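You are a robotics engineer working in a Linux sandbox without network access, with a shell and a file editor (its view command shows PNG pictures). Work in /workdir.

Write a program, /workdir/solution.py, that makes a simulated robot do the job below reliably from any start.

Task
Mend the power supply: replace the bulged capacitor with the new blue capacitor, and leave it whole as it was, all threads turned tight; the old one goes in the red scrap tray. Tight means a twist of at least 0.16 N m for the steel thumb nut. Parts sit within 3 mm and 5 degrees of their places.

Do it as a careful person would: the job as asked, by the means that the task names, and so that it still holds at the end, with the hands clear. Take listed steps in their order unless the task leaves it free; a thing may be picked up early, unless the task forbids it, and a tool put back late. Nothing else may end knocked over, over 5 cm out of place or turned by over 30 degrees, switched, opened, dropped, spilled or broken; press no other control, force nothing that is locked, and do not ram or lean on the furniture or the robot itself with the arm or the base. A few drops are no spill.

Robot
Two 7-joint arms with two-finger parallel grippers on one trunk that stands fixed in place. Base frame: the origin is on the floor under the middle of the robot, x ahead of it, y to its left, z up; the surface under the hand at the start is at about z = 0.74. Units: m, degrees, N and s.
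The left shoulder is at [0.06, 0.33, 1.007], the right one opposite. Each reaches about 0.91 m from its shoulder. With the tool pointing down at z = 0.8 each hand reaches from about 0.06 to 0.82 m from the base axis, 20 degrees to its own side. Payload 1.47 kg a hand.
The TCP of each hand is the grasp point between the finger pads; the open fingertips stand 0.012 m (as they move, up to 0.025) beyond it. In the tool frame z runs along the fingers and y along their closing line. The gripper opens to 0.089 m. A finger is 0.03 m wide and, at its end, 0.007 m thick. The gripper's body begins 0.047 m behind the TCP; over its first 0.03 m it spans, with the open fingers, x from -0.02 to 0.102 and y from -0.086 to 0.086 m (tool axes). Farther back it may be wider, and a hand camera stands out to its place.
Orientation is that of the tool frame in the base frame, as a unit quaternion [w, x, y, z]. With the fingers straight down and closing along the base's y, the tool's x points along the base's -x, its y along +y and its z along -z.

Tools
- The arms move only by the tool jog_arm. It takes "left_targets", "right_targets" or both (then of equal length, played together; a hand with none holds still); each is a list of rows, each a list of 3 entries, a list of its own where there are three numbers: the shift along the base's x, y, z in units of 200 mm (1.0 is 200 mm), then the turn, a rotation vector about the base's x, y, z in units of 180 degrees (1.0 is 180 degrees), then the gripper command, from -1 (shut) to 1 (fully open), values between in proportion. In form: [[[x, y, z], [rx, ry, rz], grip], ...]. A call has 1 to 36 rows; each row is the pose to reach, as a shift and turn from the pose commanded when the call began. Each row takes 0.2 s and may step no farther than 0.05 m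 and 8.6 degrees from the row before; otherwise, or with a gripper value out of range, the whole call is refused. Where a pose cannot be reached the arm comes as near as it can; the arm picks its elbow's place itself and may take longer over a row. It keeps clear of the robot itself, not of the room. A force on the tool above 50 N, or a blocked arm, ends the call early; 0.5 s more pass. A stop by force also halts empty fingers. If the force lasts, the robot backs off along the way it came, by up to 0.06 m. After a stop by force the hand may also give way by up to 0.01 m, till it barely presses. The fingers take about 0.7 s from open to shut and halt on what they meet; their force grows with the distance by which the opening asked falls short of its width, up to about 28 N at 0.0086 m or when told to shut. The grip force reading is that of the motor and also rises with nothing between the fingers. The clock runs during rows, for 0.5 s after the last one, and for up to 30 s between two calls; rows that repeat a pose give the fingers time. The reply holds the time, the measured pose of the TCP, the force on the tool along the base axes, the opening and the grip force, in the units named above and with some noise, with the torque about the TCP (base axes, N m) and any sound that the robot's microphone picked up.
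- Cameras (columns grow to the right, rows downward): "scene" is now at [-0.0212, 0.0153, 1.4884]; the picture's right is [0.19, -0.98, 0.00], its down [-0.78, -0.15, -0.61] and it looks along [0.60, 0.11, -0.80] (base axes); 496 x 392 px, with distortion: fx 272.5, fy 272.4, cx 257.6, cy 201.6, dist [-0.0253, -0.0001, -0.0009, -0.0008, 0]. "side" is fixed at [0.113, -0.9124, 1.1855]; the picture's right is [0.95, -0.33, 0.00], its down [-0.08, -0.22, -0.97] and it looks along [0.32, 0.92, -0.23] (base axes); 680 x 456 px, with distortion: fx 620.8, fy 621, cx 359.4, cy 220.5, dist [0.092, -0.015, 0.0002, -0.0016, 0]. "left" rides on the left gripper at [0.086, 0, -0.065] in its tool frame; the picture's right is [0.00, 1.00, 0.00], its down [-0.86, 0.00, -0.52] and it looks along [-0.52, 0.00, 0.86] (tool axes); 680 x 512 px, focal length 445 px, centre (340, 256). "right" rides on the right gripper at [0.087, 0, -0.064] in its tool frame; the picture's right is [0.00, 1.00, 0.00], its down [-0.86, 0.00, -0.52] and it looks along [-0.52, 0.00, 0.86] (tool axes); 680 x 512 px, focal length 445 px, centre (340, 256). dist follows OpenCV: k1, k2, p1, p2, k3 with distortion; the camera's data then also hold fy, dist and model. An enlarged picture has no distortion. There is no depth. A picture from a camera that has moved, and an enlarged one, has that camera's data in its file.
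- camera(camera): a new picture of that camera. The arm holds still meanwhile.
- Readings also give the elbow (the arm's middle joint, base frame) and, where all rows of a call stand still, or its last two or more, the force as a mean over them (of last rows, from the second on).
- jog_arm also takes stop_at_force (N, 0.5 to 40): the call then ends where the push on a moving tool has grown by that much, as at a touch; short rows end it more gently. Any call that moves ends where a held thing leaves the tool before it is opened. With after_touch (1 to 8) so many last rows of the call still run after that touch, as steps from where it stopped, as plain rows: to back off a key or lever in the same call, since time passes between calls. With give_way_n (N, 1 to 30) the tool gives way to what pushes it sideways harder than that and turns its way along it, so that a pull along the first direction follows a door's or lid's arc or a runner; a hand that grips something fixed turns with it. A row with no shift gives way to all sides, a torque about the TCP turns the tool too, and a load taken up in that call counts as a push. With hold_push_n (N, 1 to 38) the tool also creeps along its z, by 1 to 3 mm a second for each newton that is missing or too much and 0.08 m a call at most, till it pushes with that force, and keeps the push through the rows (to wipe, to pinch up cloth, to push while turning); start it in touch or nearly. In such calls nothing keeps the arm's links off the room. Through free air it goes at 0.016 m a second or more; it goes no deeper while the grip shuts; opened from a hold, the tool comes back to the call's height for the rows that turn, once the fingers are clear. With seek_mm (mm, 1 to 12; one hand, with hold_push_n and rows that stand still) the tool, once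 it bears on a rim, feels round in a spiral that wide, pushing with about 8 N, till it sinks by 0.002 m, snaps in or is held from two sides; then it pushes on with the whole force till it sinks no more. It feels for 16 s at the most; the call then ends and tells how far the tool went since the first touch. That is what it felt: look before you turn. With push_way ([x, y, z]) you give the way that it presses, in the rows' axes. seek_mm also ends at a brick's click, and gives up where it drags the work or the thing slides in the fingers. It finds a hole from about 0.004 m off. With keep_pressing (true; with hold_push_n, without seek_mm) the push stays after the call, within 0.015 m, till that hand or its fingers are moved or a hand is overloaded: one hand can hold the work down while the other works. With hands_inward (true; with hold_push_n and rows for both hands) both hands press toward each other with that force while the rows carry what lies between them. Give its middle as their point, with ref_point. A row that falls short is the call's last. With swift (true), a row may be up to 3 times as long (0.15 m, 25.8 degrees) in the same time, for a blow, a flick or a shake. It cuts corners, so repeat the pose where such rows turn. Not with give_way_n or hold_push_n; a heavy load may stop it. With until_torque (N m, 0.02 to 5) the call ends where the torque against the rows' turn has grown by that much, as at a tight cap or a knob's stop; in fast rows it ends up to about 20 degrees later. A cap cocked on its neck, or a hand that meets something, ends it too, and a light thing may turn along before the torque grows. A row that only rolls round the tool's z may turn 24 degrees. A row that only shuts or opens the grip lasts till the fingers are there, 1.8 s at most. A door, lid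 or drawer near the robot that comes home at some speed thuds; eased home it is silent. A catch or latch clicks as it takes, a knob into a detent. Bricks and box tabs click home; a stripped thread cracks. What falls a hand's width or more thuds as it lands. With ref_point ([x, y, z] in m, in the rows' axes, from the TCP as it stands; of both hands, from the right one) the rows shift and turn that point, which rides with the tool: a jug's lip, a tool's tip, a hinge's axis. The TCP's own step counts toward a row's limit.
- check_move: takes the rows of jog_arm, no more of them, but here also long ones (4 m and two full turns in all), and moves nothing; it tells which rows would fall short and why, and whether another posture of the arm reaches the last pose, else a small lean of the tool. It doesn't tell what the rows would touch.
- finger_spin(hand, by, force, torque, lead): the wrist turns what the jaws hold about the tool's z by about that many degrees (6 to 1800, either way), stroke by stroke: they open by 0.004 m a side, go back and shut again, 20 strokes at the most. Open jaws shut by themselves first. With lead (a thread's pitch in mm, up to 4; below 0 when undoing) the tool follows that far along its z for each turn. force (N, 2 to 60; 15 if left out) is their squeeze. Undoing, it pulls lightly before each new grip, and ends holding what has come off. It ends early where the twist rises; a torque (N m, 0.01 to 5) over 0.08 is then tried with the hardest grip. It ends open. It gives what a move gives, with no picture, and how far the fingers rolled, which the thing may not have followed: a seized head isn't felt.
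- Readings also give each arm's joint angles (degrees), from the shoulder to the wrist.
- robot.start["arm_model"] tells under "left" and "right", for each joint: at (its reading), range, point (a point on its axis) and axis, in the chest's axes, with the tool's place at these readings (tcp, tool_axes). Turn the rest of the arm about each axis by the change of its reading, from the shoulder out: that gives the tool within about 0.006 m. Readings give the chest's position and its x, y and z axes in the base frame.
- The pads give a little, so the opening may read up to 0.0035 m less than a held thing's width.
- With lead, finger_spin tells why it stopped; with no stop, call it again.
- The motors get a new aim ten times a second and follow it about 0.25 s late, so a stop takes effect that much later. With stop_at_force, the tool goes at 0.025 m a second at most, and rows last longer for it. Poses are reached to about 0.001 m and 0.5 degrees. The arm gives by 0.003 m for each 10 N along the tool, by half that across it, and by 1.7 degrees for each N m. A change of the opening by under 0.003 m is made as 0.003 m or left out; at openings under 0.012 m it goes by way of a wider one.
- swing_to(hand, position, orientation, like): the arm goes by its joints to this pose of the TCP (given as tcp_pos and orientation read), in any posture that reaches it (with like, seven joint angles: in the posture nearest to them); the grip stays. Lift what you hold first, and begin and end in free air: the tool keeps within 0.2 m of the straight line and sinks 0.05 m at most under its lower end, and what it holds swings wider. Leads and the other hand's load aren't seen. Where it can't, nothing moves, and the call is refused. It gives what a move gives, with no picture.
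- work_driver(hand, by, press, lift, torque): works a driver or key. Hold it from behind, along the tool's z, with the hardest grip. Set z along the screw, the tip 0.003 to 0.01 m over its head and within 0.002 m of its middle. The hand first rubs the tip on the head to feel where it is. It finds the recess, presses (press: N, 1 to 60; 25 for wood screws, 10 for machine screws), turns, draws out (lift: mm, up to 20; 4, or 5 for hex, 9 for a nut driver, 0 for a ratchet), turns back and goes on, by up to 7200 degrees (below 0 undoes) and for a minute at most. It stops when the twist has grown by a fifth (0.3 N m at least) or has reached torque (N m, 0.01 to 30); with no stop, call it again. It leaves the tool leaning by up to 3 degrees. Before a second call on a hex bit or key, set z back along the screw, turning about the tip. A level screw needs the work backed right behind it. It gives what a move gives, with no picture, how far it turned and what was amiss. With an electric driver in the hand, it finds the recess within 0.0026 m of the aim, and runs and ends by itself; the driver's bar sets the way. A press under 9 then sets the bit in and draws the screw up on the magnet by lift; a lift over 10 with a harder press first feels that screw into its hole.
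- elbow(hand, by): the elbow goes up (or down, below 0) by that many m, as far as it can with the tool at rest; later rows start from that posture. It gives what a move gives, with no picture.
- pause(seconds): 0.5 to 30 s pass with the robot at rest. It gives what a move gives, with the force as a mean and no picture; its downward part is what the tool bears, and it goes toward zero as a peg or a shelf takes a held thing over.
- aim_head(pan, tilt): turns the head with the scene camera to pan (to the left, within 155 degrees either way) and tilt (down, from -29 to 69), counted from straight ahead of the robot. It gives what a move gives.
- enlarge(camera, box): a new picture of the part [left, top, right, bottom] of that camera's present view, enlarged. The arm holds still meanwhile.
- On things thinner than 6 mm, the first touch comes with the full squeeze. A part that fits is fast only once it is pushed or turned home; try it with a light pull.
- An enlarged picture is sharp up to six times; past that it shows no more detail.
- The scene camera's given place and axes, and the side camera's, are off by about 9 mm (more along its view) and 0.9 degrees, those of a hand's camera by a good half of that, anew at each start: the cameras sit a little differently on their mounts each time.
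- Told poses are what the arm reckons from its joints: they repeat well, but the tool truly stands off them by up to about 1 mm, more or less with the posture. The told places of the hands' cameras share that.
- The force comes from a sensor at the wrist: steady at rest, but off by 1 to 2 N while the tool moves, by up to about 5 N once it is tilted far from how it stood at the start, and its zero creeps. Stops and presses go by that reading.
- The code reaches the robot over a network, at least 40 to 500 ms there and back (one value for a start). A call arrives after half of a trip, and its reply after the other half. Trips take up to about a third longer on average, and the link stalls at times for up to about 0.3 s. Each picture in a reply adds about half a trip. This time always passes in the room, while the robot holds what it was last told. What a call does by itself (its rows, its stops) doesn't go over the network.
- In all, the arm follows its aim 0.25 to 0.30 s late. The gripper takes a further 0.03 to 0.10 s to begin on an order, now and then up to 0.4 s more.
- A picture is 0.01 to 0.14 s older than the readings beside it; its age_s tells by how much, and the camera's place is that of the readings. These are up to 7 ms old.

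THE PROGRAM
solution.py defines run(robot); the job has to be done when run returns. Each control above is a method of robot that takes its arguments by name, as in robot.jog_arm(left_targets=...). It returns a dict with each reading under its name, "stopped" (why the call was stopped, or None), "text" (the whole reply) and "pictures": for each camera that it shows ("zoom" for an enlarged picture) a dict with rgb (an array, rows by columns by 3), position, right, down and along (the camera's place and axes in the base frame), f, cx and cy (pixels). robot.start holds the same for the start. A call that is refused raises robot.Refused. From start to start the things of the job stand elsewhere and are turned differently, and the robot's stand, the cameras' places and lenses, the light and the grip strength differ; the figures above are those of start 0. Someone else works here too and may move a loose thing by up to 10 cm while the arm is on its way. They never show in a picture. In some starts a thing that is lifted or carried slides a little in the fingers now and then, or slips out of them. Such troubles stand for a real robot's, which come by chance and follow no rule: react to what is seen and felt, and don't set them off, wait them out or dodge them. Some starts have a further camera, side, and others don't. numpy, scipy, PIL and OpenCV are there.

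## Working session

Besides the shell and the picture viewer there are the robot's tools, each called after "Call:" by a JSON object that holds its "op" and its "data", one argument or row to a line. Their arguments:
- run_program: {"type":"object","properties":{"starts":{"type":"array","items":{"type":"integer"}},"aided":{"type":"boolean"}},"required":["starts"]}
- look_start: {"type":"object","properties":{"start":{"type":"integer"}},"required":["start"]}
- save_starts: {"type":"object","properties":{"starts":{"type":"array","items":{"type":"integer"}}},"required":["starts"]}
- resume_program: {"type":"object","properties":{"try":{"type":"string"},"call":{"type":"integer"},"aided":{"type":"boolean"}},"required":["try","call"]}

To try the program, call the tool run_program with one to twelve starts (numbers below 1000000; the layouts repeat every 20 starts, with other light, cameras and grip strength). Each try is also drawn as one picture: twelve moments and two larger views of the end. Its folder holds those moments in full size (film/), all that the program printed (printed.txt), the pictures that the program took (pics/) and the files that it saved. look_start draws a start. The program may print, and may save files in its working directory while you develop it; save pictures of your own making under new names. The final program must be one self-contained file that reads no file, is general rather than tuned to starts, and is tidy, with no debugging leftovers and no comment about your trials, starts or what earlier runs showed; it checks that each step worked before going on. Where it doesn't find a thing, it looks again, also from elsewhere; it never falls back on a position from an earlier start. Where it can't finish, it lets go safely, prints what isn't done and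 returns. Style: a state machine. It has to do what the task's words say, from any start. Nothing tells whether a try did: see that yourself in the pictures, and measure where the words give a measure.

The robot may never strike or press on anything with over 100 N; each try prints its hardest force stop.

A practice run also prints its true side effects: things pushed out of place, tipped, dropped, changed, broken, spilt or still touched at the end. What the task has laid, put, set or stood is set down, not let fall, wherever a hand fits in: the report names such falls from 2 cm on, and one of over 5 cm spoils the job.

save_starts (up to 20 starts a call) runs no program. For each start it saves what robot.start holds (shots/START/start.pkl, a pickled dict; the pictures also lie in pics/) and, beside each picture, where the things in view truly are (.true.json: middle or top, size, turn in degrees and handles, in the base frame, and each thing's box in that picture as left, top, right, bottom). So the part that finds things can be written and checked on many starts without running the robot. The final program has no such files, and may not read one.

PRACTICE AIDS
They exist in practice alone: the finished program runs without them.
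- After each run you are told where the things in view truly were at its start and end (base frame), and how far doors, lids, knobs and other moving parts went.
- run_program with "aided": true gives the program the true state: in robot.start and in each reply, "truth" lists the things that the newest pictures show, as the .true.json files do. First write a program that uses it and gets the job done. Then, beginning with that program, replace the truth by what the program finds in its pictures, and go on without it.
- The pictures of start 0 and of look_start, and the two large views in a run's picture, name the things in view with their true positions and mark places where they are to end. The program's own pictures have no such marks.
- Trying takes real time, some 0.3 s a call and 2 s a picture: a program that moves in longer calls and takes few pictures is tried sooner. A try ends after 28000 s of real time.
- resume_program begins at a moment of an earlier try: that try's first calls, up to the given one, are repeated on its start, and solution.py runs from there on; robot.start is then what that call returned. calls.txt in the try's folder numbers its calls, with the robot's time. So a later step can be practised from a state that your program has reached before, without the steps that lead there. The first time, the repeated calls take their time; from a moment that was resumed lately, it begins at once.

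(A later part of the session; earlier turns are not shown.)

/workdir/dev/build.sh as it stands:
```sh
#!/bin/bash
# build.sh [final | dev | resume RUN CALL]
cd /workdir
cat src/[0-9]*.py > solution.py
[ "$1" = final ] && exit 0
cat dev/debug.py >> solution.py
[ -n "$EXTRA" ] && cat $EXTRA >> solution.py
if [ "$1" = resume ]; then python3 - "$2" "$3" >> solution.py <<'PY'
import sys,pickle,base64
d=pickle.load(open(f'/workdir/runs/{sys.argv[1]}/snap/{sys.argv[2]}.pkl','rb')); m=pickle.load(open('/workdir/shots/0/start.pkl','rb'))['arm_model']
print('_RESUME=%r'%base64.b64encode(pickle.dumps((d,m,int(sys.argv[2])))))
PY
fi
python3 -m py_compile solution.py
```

```bash
cd /workdir && sed -n 401,800p src/60_job.py
```

```text
        if part in bench.nuts + bench.plates and flat_distance(last.pos, bench.home(part).pos) < 0.02:
            part.fitted = (self.nut_on_stud() if part.shape is NUT else self.plate_on_studs()) is not None
            if part.fitted:
                return State.PLAN
        rings = [last.pos + radius * heading(angle) for radius, step in ((0.02, 360), (0.18, 60), (0.36, 40))
                 for angle in range(0, 360, step)]
        rings = [place for place in rings if bench.inland(place) > -0.02 and bench.supply.inner(place)[1] < 0.18 and place[0] > 0.25]
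        pictures = []
        for place in [last.pos, *rings]:
            pictures = self.look_round(place, afresh=bool(pictures))
            for picture in pictures:
                self.keep_track(picture, 0.0)
            part.pose = next(iter(self.candidates(pictures, part, Pose.level(place, last.yaw))), None)
            if part.pose:
                return State.PLAN
        raise Trouble(f"the {part.name} is nowhere to be seen")

    def review(self):
        """The hand has met something unforeseen: see where the loose things lie now."""
        place, self.bump, self.bench.blocked = self.bump.pos, None, []
        for picture in self.look_round(place):
            self.keep_track(picture, 0.11)
        return State.PLAN

    # ---- states: handling loose parts

    def fetch(self):
        """Take a part from the bench, with the grip for its next step if there is room and reach for that."""
        part, bench = self.part, self.bench
        if part.pose is None:
            return State.SEARCH
        useful = striped = None
        for looks in range(5):
            clutter = bench.clutter(part)
            options = [] if part.astray or part.in_the_way else bench.useful_grips(part, part.pose)
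            useful = bench.best_grip(part, part.pose, options, clutter, 0.0 if useful else 0.004)
            choice = useful or bench.best_grip(part, part.pose, bench.any_grips(part, part.pose), clutter, -0.003)
            if choice is None:
                if part is bench.old and bench.in_tray(part):
                    return State.CHECK_TRAY
                return State.MAKE_ROOM
            arm, grip = choice
            hover = part.tool_pose(part.pose, grip).moved(UP * HOVER)
            opening = part.width(part.pose, grip) + 2 * grip.play
            if looks and arm is self.arm and arm.pose.near(hover, 0.015, 12) and abs(opening - arm.opening) < 0.002:
                break
            self.use(arm)
            self.travel(hover, opening)
            picture = arm.look()
            if not self.locate(picture, part):
                return State.SEARCH
            self.keep_track(picture, 0.0)
            if part is bench.new and not part.lies(part.pose) and not (striped and striped.near(part.pose, 0.005, 5)):
                striped = part.pose = self.facing_stripe(picture, part.pose)
        else:
            raise Trouble(f"the {part.name} does not keep its place")
        self.close_on(part.pose, grip, by_touch=part.lies(part.pose) or part.height < 0.01)
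        arm.rise(0.02, 0.007)
        part.in_the_way = part.hemmed_in = False
        if part is bench.old:
            return State.SCRAP_OLD
        if not useful or part.lies(part.pose) or not (part is bench.new or bench.new.fitted):
            return State.PARK
        return State.PLUG_IN if part is bench.new else State.START_NUT if part.shape is NUT else State.PUT_ON

    def make_room(self):
        """No hand can get at the part: have a neighbour moved away if that helps, else the part dragged out."""
        neighbour = None if self.part.in_the_way else self.bench.hindrance(self.part)
        if neighbour is None:
            return State.DRAG_OUT
        neighbour.in_the_way, self.part.hemmed_in = True, True
        return State.PLAN

    def drag_out(self):
        """Slide a part that no hand can get at into the open, with the shut fingertips pressed on its top."""
        part = self.part
        if not self.locate(self.look_at(part.pose.pos, max(BENCH_Z + 0.2, part.pose.pos[2] + 0.1), afresh=True), part):
            return State.SEARCH
        choice = self.bench.best_drag(part)
        if choice is None:
            raise Trouble(f"no hand can get at the {part.name}")
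        arm, tool, shift = choice
        self.use(arm)
        self.travel(tool.moved(UP * HOVER), 0.0)
        if not arm.feel(tool.moved(-UP * 0.01), gentle=0.025) or arm.pose.pos[2] > tool.pos[2] + 0.015:
            raise Trouble(f"the fingertips did not find the top of the {part.name}")
        arm.follow([arm.aim] * 4 + line(arm.aim, arm.aim.pos + shift * (1 + part.lies(part.pose)), 0.004),
                   hold_push_n=4, push_way=(-UP).tolist())
        arm.rise(0.03, 0.01)
        part.lose(part.pose.moved(shift))
        return State.SEARCH

    def park(self):
        """Set the held part down on the bench; a capacitor held aslant is stood on its plug."""
        part = self.part
        lying = part.lies(self.arm.pose @ self.hold.inverse()) and self.grip.pitch < 45
        spot = self.bench.parking_spot(part, self.arm, self.hold, lying)
        if spot is None:
            raise Trouble(f"there is no room for the {part.name}")
        part.spot = None
        self.set_down(spot)
        return State.PLAN

    # ---- states: taking the supply apart

    def nut_on_stud(self):
        """Hover over the nut's stud; tells where the nut's top is if it shows there, else None."""
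        nut, arm = self.part, self.part.arm
        self.use(arm)
        home = self.bench.home(nut)
        for end in (0, 0.6):
            self.travel(self.nut_tool(home.pos, end).moved(UP * 0.035), 2 * NUT_RADIUS + 0.012)
            picture = arm.look()
            sighting = picture.find(NUT, home, 0.012, free_height=True)
            if sighting.sure and flat_distance(sighting.pose.pos, home.pos) < 0.003:
                down = sighting.pose.pos[2] < NUT_TOP_Z + 0.0015
                return picture.fit(NUT, home).pose.pos if down else at_height(home.pos, sighting.pose.pos[2])
        return None

    def missing(self):
        """Note that the part is not in its place in the supply."""
        self.part.lose(self.bench.home(self.part))
        return State.SEARCH

    def nut_tool(self, top, end):
        """The tool's pose on a nut at one end of a stroke (1: counter-clockwise, -1: clockwise) or in its middle."""
        nut = self.part
        return nut.tool_pose(Pose.level(top, nut.arm.easy_yaw(top) + end * self.bench.sweep(nut)), Grip(0, nut.pitch))

    def wind_to(self, top, end):
        """Open the jaws round the nut and go to an end of the stroke."""
        arm, goal = self.arm, self.nut_tool(top, end)
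        arm.opening, arm.load_width, aim = 2 * NUT_RADIUS + 0.012, None, arm.aim
        angle = arm.wrist_angle(goal) - arm.wrist_angle(aim)
        angle += wrap(split_axes(goal.axes)[0] - split_axes(aim.axes)[0] - angle)
        above = aim.pos[2] > goal.pos[2] + 0.005
        arm.follow([aim] + screw(goal.at(aim.pos[2]) if above else goal, top, -angle, 20, lead=0)[::-1], swift=True)
        if above and arm.feel(goal):
            raise Trouble(f"the fingers did not get down round the {self.part.name}")

    def stroke(self, top, way):
        """The poses of a whole stroke with shut jaws (way 1: undoing, -1: tightening)."""
        self.arm.opening, self.arm.load_width = 0.0, 2 * NUT_RADIUS
        return screw(self.arm.aim, top, way * 2 * self.bench.sweep(self.part), 8.3 if self.part.pitch else 20)

    def undo_nut(self):
        nut, arm, top = self.part, self.part.arm, self.nut_on_stud()
        if top is None:
            return self.missing()
        lead = THREAD_PITCH * self.bench.sweep(nut) / 180
        nut.twist = 0.0
        for _ in range(math.ceil(12 * THREAD_PITCH / lead)):
            self.wind_to(top, -1)
            fast = self.is_fast(arm.support, self.stroke(top, 1)[1:])
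            top = at_height(top, min(top[2] + lead, STUD_TIP_Z + NUT_HEIGHT - 0.002))
            if not fast:
                rise = arm.pose.pos[2] - self.nut_tool(top, 1).pos[2]
                self.take_over(Pose.level(top + UP * rise, split_axes(arm.pose.axes)[0]), Grip(0, nut.pitch))
                return State.PARK
        raise Trouble(f"the {nut.name} does not come off")

    def plate_on_studs(self):
        """Hover over the plate's place in the supply; tells its pose if it lies flat there, else None."""
        plate = self.part
        self.use(plate.arm)
        home, grip = self.bench.home(plate), self.bench.home_grip(plate)
        self.travel(plate.tool_pose(home, grip).moved(UP * HOVER), plate.width(home, grip) + 2 * grip.play)
        sighting = self.arm.look().find(plate.shape, home, 0.008, 3, free_height=True)
        return sighting.pose.at(home.pos[2]) if sighting.sure and sighting.pose.near(home, 0.0035, 1.5) else None

    def lift_off(self):
        plate, pose = self.part, self.plate_on_studs()
        if pose is None:
            return self.missing()
        self.close_on(pose, self.bench.lifting_grip(plate))
        self.arm.rise(STUD_TIP_Z + 0.008 - pose.pos[2] + plate.height, 0.004 + plate.height / 15)
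        return State.PARK

    def look_at_sockets(self, arm):
        self.use(arm)
        middle = arm.supply.at(CAP_TOP_Z)
        along = min((middle.yaw, middle.yaw + 180), key=lambda yaw: abs(wrap(yaw - arm.easy_yaw(middle.pos))))
        self.travel(arm.drawn_in(Pose(middle.pos + UP * 0.075 + 0.005 * heading(along), tool_axes(along))), JAW_OPEN)
        return arm.look()

    def find_old(self):
        bench, old = self.bench, self.bench.old
        picture = self.look_at_sockets(bench.plates[-1].arm)
        rim = circle(CAP_RADIUS - 0.0015, -0.001)
        brownness = [picture.share(BROWN, self.arm.supply @ socket, rim) - picture.share(BLUE, self.arm.supply @ socket, rim)
                     for socket in bench.sockets]
        if np.diff(sorted(brownness))[-1] < 0.3:
            raise Trouble("no capacitor stands out as the bulged one")
        old.home = bench.new.home = bench.sockets[int(np.argmax(brownness))]
        for cap in (old, bench.new):
            bench.assign(cap)
        return State.UNPLUG

    def unplug(self):
        cap = self.part
        self.use(cap.arm)
        home, grip = self.bench.home(cap), self.bench.home_grip(cap)
        self.travel(cap.tool_pose(home, grip).moved(UP * 0.05), 2 * (CAP_RADIUS + grip.play))
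        self.close_on(home, grip)
        self.arm.rise(0.025, 0.002)
        return State.SCRAP_OLD if cap is self.bench.old else State.PARK

    def scrap_old(self):
        bench, arm, old, tray = self.bench, self.arm, self.bench.old, self.bench.tray
        lying = old.lies(arm.pose @ self.hold.inverse())
        for looks in range(4):
            spots = [old.resting(tray.pose.pos, yaw, lying, TRAY_FLOOR_Z) for yaw in range(0, 360, 10)]
            spots = [spot.moved(at_height(spot.axes[:, 2], 0) * CAP_LENGTH / 2) for spot in spots]
            clutter = bench.clutter(old, tray)
            costs = [arm.strain(spot @ self.hold, HOVER) + arm.way_to(spot @ self.hold)
                     + 200 * max(0.0, 0.014 - bench.hand_gap(clutter, spot @ self.hold, arm.width + 0.014)) for spot in spots]
            if min(costs) == math.inf:
                return State.PARK
            spot = spots[int(np.argmin(costs))]
            hover = (spot @ self.hold).moved(UP * 0.045)
            if looks and flat_distance(arm.pose.pos, hover.pos) < 0.02:
                break
            self.travel(arm.drawn_in(hover))
            if not self.locate(arm.look(), tray):
                return State.PARK
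        self.set_down(spot)
        return State.CHECK_TRAY

    def check_tray(self):
        """See whether the old capacitor is in the tray."""
        old, tray = self.bench.old, self.bench.tray
        picture = self.look_at(tray.pose.pos, BENCH_Z + 0.18)
        if not self.locate(picture, tray):
            return State.PLAN
        old.pose = old.pose or old.resting(tray.pose.pos, floor=TRAY_FLOOR_Z)
        self.scrapped = self.locate(picture, old) and self.bench.in_tray(old)
        return State.PLAN

    # ---- states: putting it together

    def line_up(self, home, rise, gap):
        """Hover by rise over the part's place, see how it sits in the fingers, and line it up by gap over its place."""
        self.travel((home @ self.hold).moved(UP * rise))
        self.measure_hold()
        seat = home @ self.hold
        if self.arm.feel(seat.moved(UP * gap), gentle=0.002):
            raise Trouble(f"the {self.part.name} met something on its way in")
        return seat

    def plug_in(self):
        cap, arm = self.part, self.arm
        seat = self.line_up(self.bench.home(cap), 0.03, PLUG_LENGTH + 0.003)
        free = arm.support
        arm.feel(seat, gentle=0.02)
        if arm.pose.pos[2] > seat.pos[2] + PLUG_LENGTH - 0.0005:
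            arm.press(10, seek_mm=4)
            arm.follow(arm.route(arm.aim, seat.at(arm.aim.pos[2])))
        for push in (20, 27, 34):
            arm.press(push, rows=10)
            self.unload(free)
            arm.reckon(arm.pose, True)
            arm.follow(arm.route(arm.aim, seat.at(arm.aim.pos[2])))
            if arm.pose.pos[2] < seat.pos[2] + 0.002 and self.is_fast(free):
                break
        else:
            raise Trouble("the new capacitor does not click home")
        cap.fitted = True
        self.let_go()
        picture = self.look_at_sockets(arm)
        home = self.bench.home(cap)
        sighting = picture.find(NEW_CAP, home, 0.006)
        if not sighting.sure or not self.facing_stripe(picture, sighting.pose).near(home, 0.0025, 3.5):
            print("the new capacitor does not stand true in its socket")
            return State.UNPLUG
        return State.PLAN

    def put_on(self):
        plate, arm = self.part, self.arm
        home = self.bench.home(plate)
        tips = STUD_TIP_Z - home.pos[2] + (0.003 if plate.shape is COVER else plate.height)
        seat = self.line_up(home, STUD_TIP_Z + 0.012 - home.pos[2] + plate.height, tips + 0.003)
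        for miss in [np.zeros(3), *(0.001 * heading(home.yaw + angle) for angle in (0, 180, 90, 270, 45, 225, 135, 315))]:
            arm.feel(seat.moved(miss - UP * 0.004), gentle=0.04)
            if arm.pose.pos[2] < seat.pos[2] + 0.005:
                break
            arm.rise(seat.pos[2] + tips + 0.003 - arm.aim.pos[2])
        else:
            raise Trouble(f"the {plate.name} does not go over the studs")
        plate.fitted = True
        self.let_go()
        return State.PLAN if self.plate_on_studs() else self.missing()

    def start_nut(self):
        """Set the nut on its stud and turn it until the thread has caught."""
        nut, arm = self.part, self.arm
        top = at_height(self.bench.home(nut).pos, STUD_TIP_Z + NUT_HEIGHT)
        on_tip = Pose.level(top, arm.easy_yaw(top) + self.bench.sweep(nut) - self.grip.yaw)
        for _ in range(3):
            seat = self.line_up(on_tip, 0.014, 0.003)
            free = arm.support
            arm.feel(seat.moved(-UP * 0.008), gentle=0.012)
            if arm.pose.pos[2] > seat.pos[2] - 0.001:
                arm.press(4, seek_mm=3)
            arm.follow(self.stroke(top, -1), hold_push_n=3, push_way=(-UP).tolist())
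            self.unload(free)
            if self.is_fast(free):
                nut.fitted, nut.pose = True, arm.pose @ self.hold.inverse()
                self.hold = None
                return State.TIGHTEN
        raise Trouble(f"the thread of the {nut.name} does not catch")

    def tighten(self):
        nut, arm = self.part, self.part.arm
        top = nut.pose.pos if arm is self.arm and arm.loaded else self.nut_on_stud()
        if top is None:
            return self.missing()
        top = at_height(self.bench.home(nut).pos, top[2])
        lead = THREAD_PITCH * self.bench.sweep(nut) / 180
        firm_strokes = 0
        for _ in range(math.ceil(12 * THREAD_PITCH / lead)):
            self.wind_to(top, 1)
            slack = self.twist_about(top)
            if arm.follow(self.stroke(top, -1), until_torque=0.1):
                firm_strokes += 1
                for _ in range(16):
                    arm.follow(screw(arm.aim, top, -3.5, 3.5)[1:] * 3)
                    nut.twist = max(nut.twist, self.twist_about(top) - slack)
                    if nut.twist > WELL_TIGHT or arm.wrist_angle(arm.pose) < -self.bench.sweep(nut) - 8:
                        break
            top = at_height(top, max(top[2] - lead, NUT_TOP_Z))
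            if nut.twist > WELL_TIGHT or firm_strokes == 3 and nut.twist > SURELY_TIGHT or firm_strokes == 5:
                break
        self.let_go()
        if nut.twist < SURELY_TIGHT:
            raise Trouble(f"the {nut.name} does not get tight")
        top = self.nut_on_stud()
        if top is None:
            return self.missing()
        if top[2] > NUT_TOP_Z + 0.0025:
            print(f"the {nut.name} binds before it is down")
            return State.UNDO_NUT
        return State.PLAN

    def twist_about(self, axis):
        """The counter-clockwise torque on the tool about the vertical through a point."""
        arm = self.arm
        return float((arm.reading("wrist_torque") + np.cross(arm.pose.pos - axis, arm.reading("force")))[2])

    # ---- states: the end, and trouble

    def inspect(self):
        self.check_tray()
        if not self.scrapped or self.bench.tray.pose is None:
            return State.PLAN
        self.travel(self.arm.rest_pose, JAW_OPEN)
        print("The supply is mended: " + ", ".join(f"{nut.name} {nut.twist:.2f} N m" for nut in self.bench.nuts))
        return State.DONE

    def recover(self):
        """Get the hand free: a part that it still holds goes back on the bench."""
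        arm, part = self.arm, self.part
        if self.hold and arm.loaded and not arm.feel(arm.aim.moved(UP * 0.02), force=8):
            return State.PARK
        if self.hold:
            part.lose(arm.pose @ self.hold.inverse())
            self.let_go()
            return State.SEARCH
        arm.jaws(min(max(arm.opening, arm.width + 0.012), JAW_OPEN))
        if arm.pose.pos[2] < BENCH_Z + 0.18:
            arm.rise(0.04)
        return State.PLAN

    def give_up(self):
        bench = self.bench
        try:
            if self.hold and self.arm.loaded:
                self.arm.feel(self.arm.aim.at(BENCH_Z))
                self.let_go()
            self.hold = None
            self.arm.jaws(JAW_OPEN)
            if bench.supply:
                self.travel(self.arm.rest_pose)
        except Trouble as trouble:
            print(f"could not clear the hands: {trouble}")
        undone = [f"the {part.name} is not in its place" for part in (bench.new, *bench.plates, *bench.nuts) if not part.fitted]
        undone += [f"the {nut.name} is not known to be tight" for nut in bench.nuts if nut.twist < TIGHT]
        undone += [] if self.scrapped else ["the bulged capacitor is not in the scrap tray"]
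        print("Not done: " + "; ".join(undone or ["the last check"]))
        return State.DONE


def run(robot):
    Repair(robot).run()
```

```bash
cd /workdir && cat src/30_picture.py src/35_shapes.py src/40_calib.py src/45_find.py; cat dev/debug.py dev/x_drop.py
```

```text
# ---------------------------------------------------------------- pictures

def paint(hue, spread, saturation):
    """Make a test that rates pixels from 0 to 1 for having this colour."""
    def rate(rgb):
        hsv = cv2.cvtColor(np.ascontiguousarray(rgb, np.float32) / 255, cv2.COLOR_RGB2HSV)
        near = 1 - (np.abs(wrap(hsv[..., 0] - hue)) - spread) / 6
        return np.clip(np.minimum(near, (hsv[..., 1] - saturation) / 0.08), 0, 1)
    return rate


GREEN, RED, BLUE = paint(138, 38, 0.1), paint(6, 12, 0.42), paint(229, 11, 0.42)
WOOD, BROWN = paint(35, 12, 0.28), paint(24, 16, 0.2)


@dataclass(eq=False)
class Shape:
    """How a thing looks: convex solids and flat rims about the middle of its top, its colour, its symmetry."""
    solids: list
    rims: list
    colour: object = None
    period: float = 0.0
    least_merit: float = 0.55

    @property
    def size(self):
        return max(np.linalg.norm(solid, axis=1).max() for solid in self.solids)

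    def silhouettes(self, pose, eye):
        """For each solid, the corners on its outline as seen from eye."""
        return [solid[cv2.convexHull(np.float32(cast(pose.outer(solid), eye, pose.pos[2]) - pose.pos[:2]),
                                     returnPoints=False)[:, 0]] for solid in self.solids]

    def edges(self, pose, eye, spacing):
        """Points on the edges that show from eye, in the thing's frame, and their normals as cast on its level."""
        outlines = self.silhouettes(pose, eye)
        hulls = [np.float32(cast(pose.outer(line), eye, pose.pos[2]) - pose.pos[:2]) for line in outlines]
        points, onward = [], []
        for index, line in enumerate(outlines + (self.rims if pose.inner(eye)[2] > 0 else [])):
            others = [hull for other, hull in enumerate(hulls) if index < len(hulls) and other != index]
            for a, b in zip(line, np.roll(line, -1, axis=0)):
                count = math.ceil(np.linalg.norm(b - a) / spacing)
                middle = cast(pose.outer((a + b) / 2), eye, pose.pos[2]) - pose.pos[:2]
                if all(cv2.pointPolygonTest(hull, tuple(middle), False) < 0 for hull in others):
                    points += [a + (b - a) * (i + 0.5) / count for i in range(count)]
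                    onward += [(b - a) / np.linalg.norm(b - a) * 1e-4] * count
        points = np.array(points)
        along = cast(pose.outer(points + onward), eye, pose.pos[2]) - cast(pose.outer(points), eye, pose.pos[2])
        return points, along[:, ::-1] * [1, -1] / np.maximum(np.linalg.norm(along, axis=1, keepdims=True), 1e-12)


def cast(points, eye, z):
    """Where the lines of sight from eye through the points meet the level z."""
    rays = np.asarray(points) - eye
    return eye[:2] + rays[..., :2] * ((z - eye[2]) / np.minimum(rays[..., 2:], -1e-3))


@dataclass
class Sighting:
    """A fitted pose, the share of its edges that the picture bears out, the share in view, the share with its colour."""
    shape: Shape
    pose: Pose
    support: float
    seen: float
    tint: float

    @property
    def merit(self):
        return self.support * min(self.seen / 0.4, 1) * min(self.tint / 0.25, 1)

    @property
    def sure(self):
        return self.merit > self.shape.least_merit


class Picture:
    """A picture and its camera; mount is the measured error of the told camera pose, in the camera's axes.

    What lies in the blinds is ignored, and so is what a screen of known things hides.
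    """

    def __init__(self, data, mount=np.zeros(6), blinds=()):
        self.data, self.screen = data, None
        self.rgb = cv2.GaussianBlur(data["rgb"].astype(np.float32), (0, 0), 0.8)
        self.remount(mount)
        self.clear = np.pad(np.ones(np.array(self.rgb.shape[:2]) - 6, np.float32), 3)
        for blind in blinds:
            cv2.fillConvexPoly(self.clear, cv2.convexHull(np.int32(self.project(blind).clip(-9999, 9999))), 0)
        self.clear = cv2.erode(self.clear, np.ones((7, 7)))

    def remount(self, mount):
        told = np.array([self.data["right"], self.data["down"], self.data["along"]], float).T
        self.eye = np.array(self.data["position"], float) + told @ mount[:3]
        self.axes = told @ turn(mount[3:])

    def project(self, points):
        """Pixels (column, row) of points given as an array [..., 3]."""
        local = (np.asarray(points) - self.eye) @ self.axes
        depth = np.maximum(local[..., 2], 1e-4)
        x, y = local[..., 0] / depth, local[..., 1] / depth
        if "dist" in self.data:
            k1, k2, p1, p2, k3 = self.data["dist"]
            r = np.minimum(x * x + y * y, 3.0)
            gain = 1 + k1 * r + k2 * r ** 2 + k3 * r ** 3
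            x, y = (x * gain + 2 * p1 * x * y + p2 * (r + 2 * x * x),
                    y * gain + p1 * (r + 2 * y * y) + 2 * p2 * x * y)
        return np.stack([self.data["cx"] + self.data["f"] * x,
                         self.data["cy"] + self.data.get("fy", self.data["f"]) * y], axis=-1)

    def grain(self, points):
        """The size of a pixel at the points."""
        return np.maximum((np.asarray(points) - self.eye) @ self.axes[:, 2], 0.02) / self.data["f"]

    def sample(self, points, blur=0.0):
        """Colours at a two-dimensional array of points, and whether each of them is in plain view."""
        pixels = np.float32(self.project(points).clip(-9999, 9999))
        rgb = cv2.GaussianBlur(self.rgb, (0, 0), blur) if blur > 0.5 else self.rgb
        return (cv2.remap(rgb, pixels, None, cv2.INTER_LINEAR, borderMode=cv2.BORDER_REPLICATE),
                cv2.remap(self.clear, pixels, None, cv2.INTER_NEAREST))

    def plan(self, frame, half, pitch):
        """The picture laid on a frame's plane, 2 * half + 1 cells square, with x along the columns."""
        steps = np.arange(-half, half + 1) * pitch
        cells = np.stack([*np.meshgrid(steps, steps), np.zeros((len(steps), len(steps)))], axis=-1)
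        return self.sample(frame.outer(cells), 0.4 * pitch / self.grain(frame.pos))

    def scan(self, shape, guess, radius, swing, allowed=None, count=1, coarse=0.0):
        """The poses within radius and swing of the guess whose outline and colour match best, each after its score."""
        size = shape.size
        pitch = max(min(size / 24, 0.002, radius / 12) if shape.period else 0.0008, radius / 200, 0.7 * self.grain(guess.pos), coarse)
        arm, reach = math.ceil(1.25 * size / pitch) + 4, math.ceil(radius / pitch)
        rgb, clear = self.plan(Pose.level(guess.pos), arm + reach, pitch)
        dx, dy = (ndimage.gaussian_filter(np.sqrt(rgb), (1, 1, 0), order=order) for order in ((0, 1, 0), (1, 0, 0)))
        weight = cv2.erode(clear, np.ones((3, 3))) / ((dx * dx + dy * dy).sum(2) + 0.01)
        tint = (shape.colour(rgb) - 0.3) * clear if shape.colour else 0 * clear
        field = np.float32(np.stack([(dx * dx - dy * dy).sum(2) * weight, 2 * (dx * dy).sum(2) * weight, tint], axis=-1))
        offsets = np.stack(np.meshgrid(*[np.arange(-reach, reach + 1) * pitch] * 2, [0.0]), axis=-1)[:, :, 0]
        swing = min(swing, shape.period / 2)
        poses = [guess.moved(rotation=UP * yaw)
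                 for yaw in np.linspace(-swing, swing, 2 * math.ceil(math.radians(swing) * size / pitch / 2) + 1)]
        scores = np.array([cv2.matchTemplate(field, self.stencil(shape, pose, arm, pitch), cv2.TM_CCORR) for pose in poses])
        best = scores.max(axis=0)
        peaks = np.argwhere(best == ndimage.maximum_filter(best, 7))
        peaks = peaks[np.argsort(-best[tuple(peaks.T)])[:60]]
        peaks = (peaks[allowed(guess.pos + offsets[tuple(peaks.T)])] if allowed else peaks)[:count]
        return [(best[row, column], poses[scores[:, row, column].argmax()].moved(offsets[row, column])) for row, column in peaks]

    def find(self, shape, guess, radius, swing=0, allowed=None, **options):
        """The sighting near the guess that the picture bears out best."""
        def within(places):
            near = np.linalg.norm(places - guess.pos, axis=-1) < radius + 0.002
            return near & allowed(places) if allowed else near

        tile = 2 * radius if shape.period else min(2 * radius, np.linalg.norm(guess.pos - self.eye) / 4)
        steps = np.arange(-round(radius / tile - 0.01), round(radius / tile - 0.01) + 1) * tile
        peaks = [peak for shift in lattice(steps, steps, (0,)) if np.linalg.norm(shift) < radius + 0.7 * tile
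                 for peak in self.scan(shape, guess.moved(shift), tile / 2, swing, within, count=4)]
        poses = [pose for _, pose in sorted(peaks, key=lambda peak: -peak[0])[:2 if radius < 0.03 else 4]]
        if shape.period and radius > 0.03:
            poses = [self.scan(shape, pose, 0.015, 8)[0][1] for pose in poses]
        return max((self.fit(shape, pose, **options) for pose in poses or [guess]), key=lambda sighting: sighting.merit)

    def find_askew(self, other, shape, centre, radius):
        """Sightings of a plate at any height and tilt, from this and another picture of the same place."""
        def settle(picture, pose, **options):
            return picture.fit(shape, pose, (16, 10, 6, 3, 2), free_height=True, tilts=pose.axes.T[:2], **options)

        singles = []
        for picture in (self, other):
            peaks = [peak for z in BENCH_Z + np.arange(0.005, 0.13, 0.025)
                     for peak in picture.scan(shape, Pose.level(at_height(centre, z)), radius, 180, count=3, coarse=0.003)]
            singles += [settle(picture, pose) for _, pose in sorted(peaks, key=lambda peak: -peak[0])[:8]]
        return [settle(self, single.pose, also=[other]) for single in sorted(singles, key=lambda single: -single.merit)[:10]]

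    def stencil(self, shape, pose, arm, pitch):
        """What scan expects of a pose: the direction of its edges, and its colour inside them but not around."""
        def cells(points):
            flat = cast(pose.outer(points), self.eye, pose.pos[2]) - pose.pos[:2]
            return np.int32(np.round(flat / pitch + arm))

        stencil = np.zeros((2 * arm + 1, 2 * arm + 1, 3), np.float32)
        points, normals = shape.edges(pose, self.eye, pitch)
        (columns, rows), (nx, ny) = cells(points).clip(0, 2 * arm).T, normals.T
        np.add.at(stencil[..., :2], (rows, columns), np.stack([nx * nx - ny * ny, 2 * nx * ny], axis=1) / len(points))
        inside = np.zeros(stencil.shape[:2], np.uint8)
        cv2.fillConvexPoly(inside, cells(shape.silhouettes(pose, self.eye)[0]), 1)
        around = cv2.dilate(inside, np.ones((9, 9))) - inside
        stencil[..., 2] = inside / inside.sum() - 0.5 * around / max(around.sum(), 1)
        return stencil

    def fit(self, shape, pose, reaches=(5, 3, 2), free_height=False, tilts=(), also=()):
        """Draw a pose onto the nearest edges, here and in the pictures of also.

        reaches are the half widths of the search in pixels, tilts the axes about which the pose may tip.
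        """
        pivots = np.array([UP * (shape.period > 0), *tilts])
        for reach in reaches:
            matches = [EdgeMatch(picture, shape, pose, reach) for picture in (self, *also)]

            def shifted(change):
                return pose.moved(change[:3] * [0.001, 0.001, 0.001 * free_height], change[3:] @ pivots)

            def misfit(change):
                trial = shifted(change)
                return np.concatenate([*(match.weight * match.errors(trial) for match in matches), 0.05 * change])

            pose = shifted(least_squares(misfit, np.zeros(3 + len(pivots)), loss="cauchy", f_scale=reach / 4, max_nfev=12).x)
        borne_out, seen, total = sum(match.counts(pose) for match in matches)
        body = shape.solids[0]
        inside = (body + np.roll(body, 1, axis=0) + body.mean(axis=0)) / 3
        tint = max(picture.share(shape.colour, pose, inside) for picture in (self, *also)) if shape.colour else 1.0
        return Sighting(shape, pose, math.sqrt((borne_out / np.maximum(seen, 1)).prod()), (seen / total).min(), tint)

    def share(self, colour, pose, points):
        """How much of what shows of these points of a frame has the colour."""
        rgb, clear = self.sample(pose.outer(points)[None])
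        return float((colour(rgb) * clear).sum() / max(clear.sum(), 1))


class EdgeMatch:
    """The edges of a shape in some pose, each point with the strongest change of colour within reach pixels of it."""

    def __init__(self, picture, shape, pose, reach):
        self.eye, self.level = picture.eye, pose.pos[2]
        self.points, self.normals = shape.edges(pose, self.eye, min(shape.size / 16, 0.002))
        flat = cast(pose.outer(self.points), self.eye, self.level)
        spots, across = np.insert(flat, 2, self.level, axis=1), np.insert(self.normals, 2, 0, axis=1)
        self.grain = np.maximum(picture.grain(spots), min(reach, 5) * 1e-4)
        steps = np.arange(-reach - 1, reach + 1.1, 0.5)
        lines = spots[:, None] + np.outer(self.grain, steps)[..., None] * across[:, None]
        along = (np.cross(across, UP) * self.grain[:, None])[:, None]
        samples = [picture.sample(lines + along * side) for side in (-1.5, 0, 1.5)]
        profile, self.seen = sum(rgb for rgb, _ in samples) / 3, samples[1][1].min(axis=1) > 0
        if picture.screen:
            self.seen &= picture.screen.shows(pose.outer(self.points), self.eye)
        contrast = np.linalg.norm(profile[:, 2:] - profile[:, :-2], axis=2)
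        peak = 1 + (contrast * np.exp(-(steps[1:-1] / reach) ** 2 / 2))[:, 1:-1].argmax(axis=1)
        before, top, after = (contrast[np.arange(len(peak)), peak + side] for side in (-1, 0, 1))
        offset = steps[1:-1][peak] + 0.25 * np.clip((before - after) / np.minimum(before - 2 * top + after, -1e-6), -2, 2)
        self.found = flat + self.normals * (offset * self.grain)[:, None]
        self.weight = self.seen * np.clip(top / 8, 0, 1)

    def errors(self, pose):
        """By how many pixels each point of a pose misses the edge found for it."""
        return ((cast(pose.outer(self.points), self.eye, self.level) - self.found) * self.normals).sum(axis=1) / self.grain

    def counts(self, pose):
        """How many points are borne out, in view and there at all; each for the edges across and along the shape."""
        lengthwise = (self.normals @ heading(pose.yaw)[:2]) ** 2
        kinds = [self.weight * (np.abs(self.errors(pose)) < 1.2), self.seen, np.ones(len(self.seen))]
        return np.array(kinds) @ np.array([lengthwise, 1 - lengthwise]).T



def slab(length, width, height, colour=None, holes=(), period=180, corner=0.0):
    top = oblong(length, width, corner=corner)
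    return Shape([np.vstack([top, top - UP * height])], [top, *holes], colour, period)


def can(top, colour=None):
    """A capacitor whose sleeve ends at top: lying, it is known by its colour; standing, by its bare metal disc."""
    body = [circle(CAP_DISC_RADIUS + 0.0015, top), circle(CAP_RADIUS, top - 0.002), circle(CAP_RADIUS, PLUG_LENGTH - CAP_LENGTH + 0.001)]
    plug = [circle(PLUG_RADIUS, PLUG_LENGTH - CAP_LENGTH), circle(PLUG_RADIUS, -CAP_LENGTH)]
    return Shape([np.vstack(body), np.vstack(plug)], [] if colour else [circle(CAP_DISC_RADIUS, top)], colour, 360 if colour else 0)


STUD_HOLES = [circle(HOLE_RADIUS, x=side * STUD_SPAN / 2, count=24) for side in (-1, 1)]
HOLE = Shape([circle(HOLE_RADIUS, count=24)], [])
COVER = slab(0.2, 0.056, 0.06, GREEN, STUD_HOLES)
STRIP = slab(0.19, 0.047, 0.004, RED, STUD_HOLES)
BAR = slab(0.184, 0.028, 0.006, None, STUD_HOLES)
PLATES = COVER, STRIP, BAR
TRAY = slab(0.1265, 0.0965, 0.028, RED, corner=0.003)
BLOCK = slab(0.07, 0.07, 0.018, WOOD, [circle(0.007)], period=90)
NUT = Shape([np.vstack([circle(NUT_RADIUS), circle(NUT_RADIUS, -NUT_HEIGHT)])],
            [circle(NUT_RADIUS), circle(NUT_BORE_RADIUS)], least_merit=0.62)
LYING_NUT = Shape(NUT.solids, NUT.rims, period=360, least_merit=0.7)
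NEW_CAP, LYING_NEW_CAP = can(0.0), can(0.0, BLUE)
OLD_CAP, LYING_OLD_CAP = can(-0.0035), can(-0.0035, BROWN)
LYING = turn([90, 0, 0])


def stud_places(supply, z):
    return supply.at(z).outer([[-STUD_SPAN / 2, 0, 0], [STUD_SPAN / 2, 0, 0]])


def adjust_mount(pictures, supply):
    """Find the error of a hand camera's told pose, and the supply's frame, from the nuts in several pictures.

    The first picture has to show the whole cover, whose long edges give the supply's yaw.
    """
    mount = np.zeros(6)
    for radius in (0.025, 0.004):
        marks = []
        for picture in pictures:
            picture.remount(mount)
            for index, place in enumerate(stud_places(supply, NUT_TOP_Z)):
                if picture.sample(place[None, None])[1].all():
                    nut = picture.find(NUT, Pose.level(place), radius, free_height=True)
                    if nut.sure and nut.seen > 0.7:
                        marks.append((picture, index, picture.project(nut.pose.pos)))
        if len(marks) < 5:
            raise Trouble("the nuts did not show in enough pictures")

        def unpack(values):
            return values[:6] * ([0.001] * 3 + [1] * 3), supply.moved([values[6] / 1000, values[7] / 1000, 0], UP * values[8])

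        def misfit(values):
            trial_mount, trial_supply = unpack(values)
            errors = [values[:3] / 15, values[3:6] / 2]
            for picture, index, pixel in marks:
                picture.remount(trial_mount)
                errors.append(picture.project(stud_places(trial_supply, NUT_TOP_Z)[index]) - pixel)
            return np.concatenate(errors)

        result = least_squares(misfit, least_squares(misfit, np.zeros(9), loss="soft_l1").x, loss="cauchy")
        mount, supply = unpack(result.x)
    pictures[0].remount(mount)
    skew = wrap(pictures[0].fit(COVER, supply.at(COVER_TOP_Z)).pose.yaw - supply.yaw)
    best_known = stud_places(supply, 0.0)[Counter(index for _, index, _ in marks).most_common(1)[0][0]]
    return mount, screw(supply, best_known, skew, 90, lead=0)[-1]


def bench_edge(picture, supply, outward, across):
    """How far the bench goes on from the supply's middle: the first step in colour that runs right across."""
    distances = np.arange(0.16, 0.6, 0.003)
    rgb, clear = picture.sample(at_height(supply.pos, BENCH_Z) + distances[:, None, None] * outward
                                + np.linspace(*across, 40)[:, None] * np.cross(UP, outward))
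    steps = np.linalg.norm(np.log(rgb[4:] + 8) - np.log(rgb[:-4] + 8), axis=2) + (1 - clear[4:])
    crossing = np.quantile(steps, 0.35, axis=1)
    first = int(np.argmax(crossing > min(0.2, crossing.max() / 2)))
    return distances[2 + first + int(crossing[first:first + 5].argmax())]


def cross_pose(picture, cap):
    """An upright capacitor's pose as the cross on its top gives it, turned by as little as fits; None in glare."""
    pitch, arm, reach = 0.0002, 32, 12
    grey = picture.plan(cap, arm + reach, pitch)[0].mean(axis=2)
    darkness = np.float32(np.log((cv2.morphologyEx(grey, cv2.MORPH_CLOSE, np.ones((9, 9))) + 5) / (grey + 5)))
    x, y = np.meshgrid(*[np.arange(-arm, arm + 1)] * 2)
    angles, scores = np.arange(-45, 45, 0.5), []
    for cos, sin, _ in map(heading, angles + 45):
        lines = np.exp(-np.minimum(abs(x * cos + y * sin), abs(x * sin - y * cos)) ** 2 / 2) * (np.hypot(x, y) < arm)
        scores.append(cv2.matchTemplate(darkness, np.float32(lines), cv2.TM_CCOEFF_NORMED))
    index, row, column = np.unravel_index(np.argmax(scores), np.shape(scores))
    if scores[index][row, column] < 0.45:
        return None
    return cap @ Pose.level([(column - reach) * pitch, (row - reach) * pitch, 0], angles[index])


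def stripe_pose(picture, cap):
    """An upright capacitor's pose with x toward its stripe, which lies between two arms of the cross; None in glare."""
    cap = cross_pose(picture, cap)
    if cap is None:
        return None
    sides = [cap @ Pose.level([0, 0, -0.0004], angle) for angle in (0, 90, 180, 270)]
    paleness = [np.median(picture.sample(side.outer(lattice((0.0112, 0.0118), np.linspace(-0.002, 0.002, 7), (0,)))[None])[0][..., 0])
                for side in sides]
    return sides[int(np.argmax(paleness))].at(cap.pos[2]) if max(paleness) > 1.5 * sorted(paleness)[-2] else None


# ================= dev only
import pickle, os, traceback, time as _time
np.set_printoptions(precision=4, suppress=True, linewidth=170)
_N=[0]; _P=[0]; _LOG=[]
def _dump(name,obj):
    if not os.environ.get('REPLAY'):
        with open(name,'ab') as f: pickle.dump(obj,f)
def log(*a):
    line=' '.join(str(x) for x in a)
    if os.environ.get('REPLAY'): _print(line)
    else:
        with open('log.txt','a') as f: f.write(line+'\n')
import builtins
_print=builtins.print
def print(*a):
    log('PRINT',*a)
    if not os.environ.get('REPLAY'): _print(_N[0],*a)
_call0=Link.call
def _call(self,name,**kw):
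    r=_call0(self,name,**kw); _N[0]+=1
    rec={k:v for k,v in r.items() if k!='pictures'}
    rec['pictures']={c:dict(p,rgb=None) for c,p in r.get('pictures',{}).items()}
    for p in r.get('pictures',{}).values(): p['n']=_N[0]
    _dump('rec.pkl',(name,kw,rec))
    if name=='jog_arm':
        h='left' if 'left_targets' in kw else 'right'; rows=kw[h+'_targets']; T=Pose(np.array(r[h+'_tcp_pos']),Rotation.from_quat(np.roll(r[h+'_orientation'],-1)).as_matrix()); y,l=split_axes(T.axes)
        log(f"  {_N[0]} t={r['t']:.1f} {h[0]} n={len(rows)} d={(np.array(rows[-1][0])*200).round(1)} r={np.linalg.norm(rows[-1][1])*180:.1f} {({k:v for k,v in kw.items() if 'targets' not in k and k!='push_way'}) or ''} p={T.pos} y={y:.1f} l={l[:2].round(1)} F={r[h+'_force']} Tz={r[h+'_wrist_torque'][2]} w={r[h+'_gripper_width']} g={r[h+'_gripper_force']} J7={r[h+'_joint angles'][6]:.0f} J4={r[h+'_joint angles'][3]:.0f}", ('STOP '+r['stopped'][:110]) if r.get('stopped') else '', *[l for l in r['text'].split('\n') if l.startswith('heard') or 'short' in l])
    else: log(f"  {_N[0]} {name} {kw}")
    return r
Link.call=_call
_NAMES={id(v):k for k,v in list(globals().items()) if isinstance(v,Shape)}
_find0=Picture.find
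def _find(self,shape,pose,radius,*a,**k):
    t=_time.process_time(); s=_find0(self,shape,pose,radius,*a,**k)
    _dump('fits.pkl',(self.data.get('n'),_NAMES[id(shape)],self.eye,self.axes,s.pose.pos,s.pose.axes,s.merit,s.seen))
    log(f"     fit {_NAMES[id(shape)]} pic{self.data.get('n')} r={radius:.2f} {s.pose.pos} d={((s.pose.pos-pose.pos)*1000).round(1)} yaw={s.pose.yaw:.2f} sup={s.support:.2f} seen={s.seen:.2f} tint={s.tint:.2f} {'OK' if s.sure else 'no'} {_time.process_time()-t:.1f}s")
    return s
Picture.find=_find
def _wrap(name):
    f=getattr(Repair,name)
    def g(self,*a,**k):
        if name!='plan': log(f"== {name} {self.part.name if self.part else ''} (call {_N[0]}, t={self.link.readings['t']:.0f})")
        if name=='plan' and not os.environ.get('REPLAY'):
            os.makedirs('snap',exist_ok=True); robot=self.link.robot; rd=self.link.readings
            try: pickle.dump(_freeze(self),open(f'snap/{_N[0]}.pkl','wb'))
            finally: pass
        return f(self,*a,**k)
    setattr(Repair,name,g)
def _freeze(J):
    B=J.bench; P=lambda p:p and (p.pos,p.axes)
    return dict(arm=J.arms.index(J.arm),scrapped=J.scrapped,supply=P(B.supply),front=B.front,left=B.left,
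        arms=[(a.opening,a.mount,P(a.supply)) for a in J.arms],
        parts=[(P(p.home),P(p.pose),P(p.spot),p.fitted,p.arm and J.arms.index(p.arm),p.pitch,p.twist) for p in B.parts],last=[P(p.last) for p in B.parts])
def _thaw(J,d):
    B=J.bench; P=lambda p:p and Pose(*p)
    J.arm=J.arms[d['arm']]; J.scrapped=d['scrapped']; B.supply=P(d['supply']); B.front=d['front']; B.left=d['left']
    for a,(o,m,s) in zip(J.arms,d['arms']): a.opening,a.mount,a.supply=o,m,P(s)
    for p,(h,po,sp,f,a,pi,tw) in zip(B.parts,d['parts']): p.home,p.pose,p.spot,p.fitted,p.arm,p.pitch,p.twist=P(h),P(po),P(sp),f,(None if a is None else J.arms[a]),pi,tw
    for p,l in zip(B.parts,d.get('last',[])): p.last=P(l)
for _s in State:
    if _s is not State.DONE: _wrap(_s.name.lower())
_RESUME=None
def run(robot):
    if 'arm_model' in robot.start: _dump('start.pkl',{k:v for k,v in robot.start.items() if k!='pictures'})
    try:
        if _RESUME:
            import base64
            d,model,n=pickle.loads(base64.b64decode(_RESUME)); robot.start.setdefault('arm_model',model); _N[0]=n
            J=Repair(robot); _thaw(J,d); J.run(State.PLAN)
        else: Repair(robot).run()
    except Exception:
        print(traceback.format_exc()[-900:])

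# stress test: drop the held part at random points of its carry; the program has to recover
import random
_rng=random.Random(os.urandom(8))
_DROP=dict(__DROP__)   # part-name fragment -> how many drops
_travel0=Repair.travel
def _travel(J,goal,opening=None):
    key=J.hold and J.part and next((k for k,n in _DROP.items() if k in J.part.name and n>0),None)
    arm=J.arm
    if not key or flat_distance(arm.aim.pos,goal.pos)<.06 or (J.part.pose and J.part.shape in PLATES and J.part.askew(J.part.pose) and _rng.random()<.7): return _travel0(J,goal,opening)
    got=[]; arm.follow=lambda path,**k: got.append(path)
    try: _travel0(J,goal)
    except Trouble: pass
    del arm.follow
    path=got[0]; S=J.bench.supply
    ok=[i for i,p in enumerate(path[:33]) if abs(S.inner(p.pos)[0])<.17 and -.09<S.inner(p.pos)[1]<.17 and flat_distance(p.pos,arm.aim.pos)>.015]
    if not ok: return _travel0(J,goal,opening)
    _DROP[key]-=1; k=_rng.choice(ok); o=arm.aim; rows=[]; path=path+[path[-1]]*3
    for i,p in enumerate(path[:k+3]):
        rows.append([((p.pos-o.pos)/.2).tolist(),(turn_between(o.axes,p.axes)/180).tolist(),-1 if i<k+1 else 2*(arm.width+.007)/JAW_OPEN-1])
    J.link.call('jog_arm',**{arm.side+'_targets':rows}); arm.opening=arm.width; arm.load_width=None; arm.reckon(arm.pose,True)
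    t=[x for x in J.link.call('camera',camera='scene').get('truth',[]) if J.part.name.split()[-1] in x['name'] and 'centre' in x]
    t=min(t,key=lambda x:flat_distance(x['centre'],path[k].pos)) if t else None
    _print(_N[0],'DROP',J.part.name,t and (S.inner(t['centre']).round(3),round(wrap(t['yaw']-S.yaw)),t['tilt']))
    raise Trouble('')
Repair.travel=_travel; Repair.MOST_TROUBLES=9; Repair.MOST_VISITS=30
_STOP=__STOP__
_plan0=Repair.plan
def _plan(J):
    s=_plan0(J)
    return State.DONE if s.name in _STOP and not any(_DROP.values()) or J.bench.plates[0].fitted and J.bench.new.fitted and 'NUTS' not in _STOP else s
Repair.plan=_plan
```

```bash
cd /workdir && dev/build.sh dev && wc -l solution.py && ls runs | tail -5
```

```text
1998 solution.py
032_start12
032_start13
032_start6
032_start8
032_start9
```

Call:
{"op": "run_program", "data": {
  "starts": [6,9],
  "aided": true
}}

```text
start 6: the program ran to its end; ended at 538 s after 207 calls; force stops 0; side effects: none; picture: runs/033_start6/film.png
truly, at the start (base frame, m): green capacitor cover middle [0.545, 0.115, 0.821], turned -90.0 degrees; blue capacitor middle [0.445, -0.04, 0.753], turned 13.0 degrees; steel thumb nut middle [0.545, 0.197, 0.858], turned -90.0 degrees; steel thumb nut middle [0.545, 0.033, 0.858], turned -90.0 degrees; red scrap tray top [0.335, 0.153, 0.744], turned -107.0 degrees; small plywood block middle [0.55, -0.09, 0.749], turned -90.0 degrees; red scrap tray middle [0.335, 0.153, 0.754], turned -107.0 degrees; power supply chassis middle [0.59, 0.115, 0.8], turned -90.0 degrees
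truly, at the end (base frame, m): aluminium clamp bar middle [0.383, 0.261, 0.743], turned -16.0 degrees; red insulating strip middle [0.408, -0.128, 0.742], turned -30.0 degrees; green capacitor cover middle [0.433, 0.044, 0.77], turned -108.0 degrees; blue capacitor middle [0.545, 0.161, 0.811], turned -90.0 degrees; blue capacitor middle [0.632, -0.078, 0.767], turned -150.0 degrees; blue capacitor middle [0.545, 0.069, 0.811], turned -90.0 degrees; steel thumb nut middle [0.371, -0.226, 0.747], turned 37.0 degrees; steel thumb nut middle [0.434, -0.229, 0.747], turned -57.0 degrees; bulged capacitor middle [0.395, 0.188, 0.757], turned -105.0 degrees; red scrap tray top [0.379, 0.141, 0.744], turned -105.0 degrees; red scrap tray middle [0.379, 0.141, 0.754], turned -105.0 degrees
160 fetch: the left jaws stand at 29 mm, not at 27
167 fetch: the left jaws stand at 29 mm, not at 27
191 fetch: the left jaws stand at 29 mm, not at 27
198 fetch: the left jaws stand at 29 mm, not at 27
205 fetch: the left jaws stand at 29 mm, not at 27
207 Not done: the new capacitor is not in its place; the cover is not in its place; the insulating strip is not in its place; the clamp bar is not in its place; the left thumb nut is not in its place; the right thumb nut is not in its place; the left thumb nut is not known to be tight; the right thumb nut is not known to be tight; the bulged capacitor is not in the scrap tray

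start 9: the program ran to its end; ended at 926 s after 372 calls; force stops 0; side effects: none; picture: runs/033_start9/film.png
truly, at the start (base frame, m): green capacitor cover middle [0.545, -0.035, 0.821], turned -90.0 degrees; blue capacitor middle [0.475, -0.081, 0.753], turned -73.0 degrees; steel thumb nut middle [0.545, 0.047, 0.858], turned -90.0 degrees; steel thumb nut middle [0.545, -0.117, 0.858], turned -90.0 degrees; red scrap tray top [0.384, -0.031, 0.744], turned -87.0 degrees; small plywood block middle [0.55, -0.24, 0.749], turned -90.0 degrees; red scrap tray middle [0.384, -0.031, 0.754], turned -87.0 degrees; power supply chassis middle [0.59, -0.035, 0.8], turned -90.0 degrees
truly, at the end (base frame, m): green capacitor cover middle [0.546, -0.035, 0.821], turned -90.0 degrees; blue capacitor middle [0.545, -0.035, 0.81], turned -90.0 degrees; steel thumb nut middle [0.545, 0.047, 0.858], turned 77.0 degrees; steel thumb nut middle [0.545, -0.117, 0.858], turned 33.0 degrees; bulged capacitor middle [0.383, -0.029, 0.771], turned -80.0 degrees; red scrap tray top [0.384, -0.031, 0.744], turned -87.0 degrees; small plywood block middle [0.549, -0.24, 0.749], turned -90.0 degrees
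192 fetch: the right jaws stand at 0 mm, not at 28
215 put_on: the load left the right hand
372 The supply is mended: left thumb nut 0.26 N m, right thumb nut 0.25 N m
```

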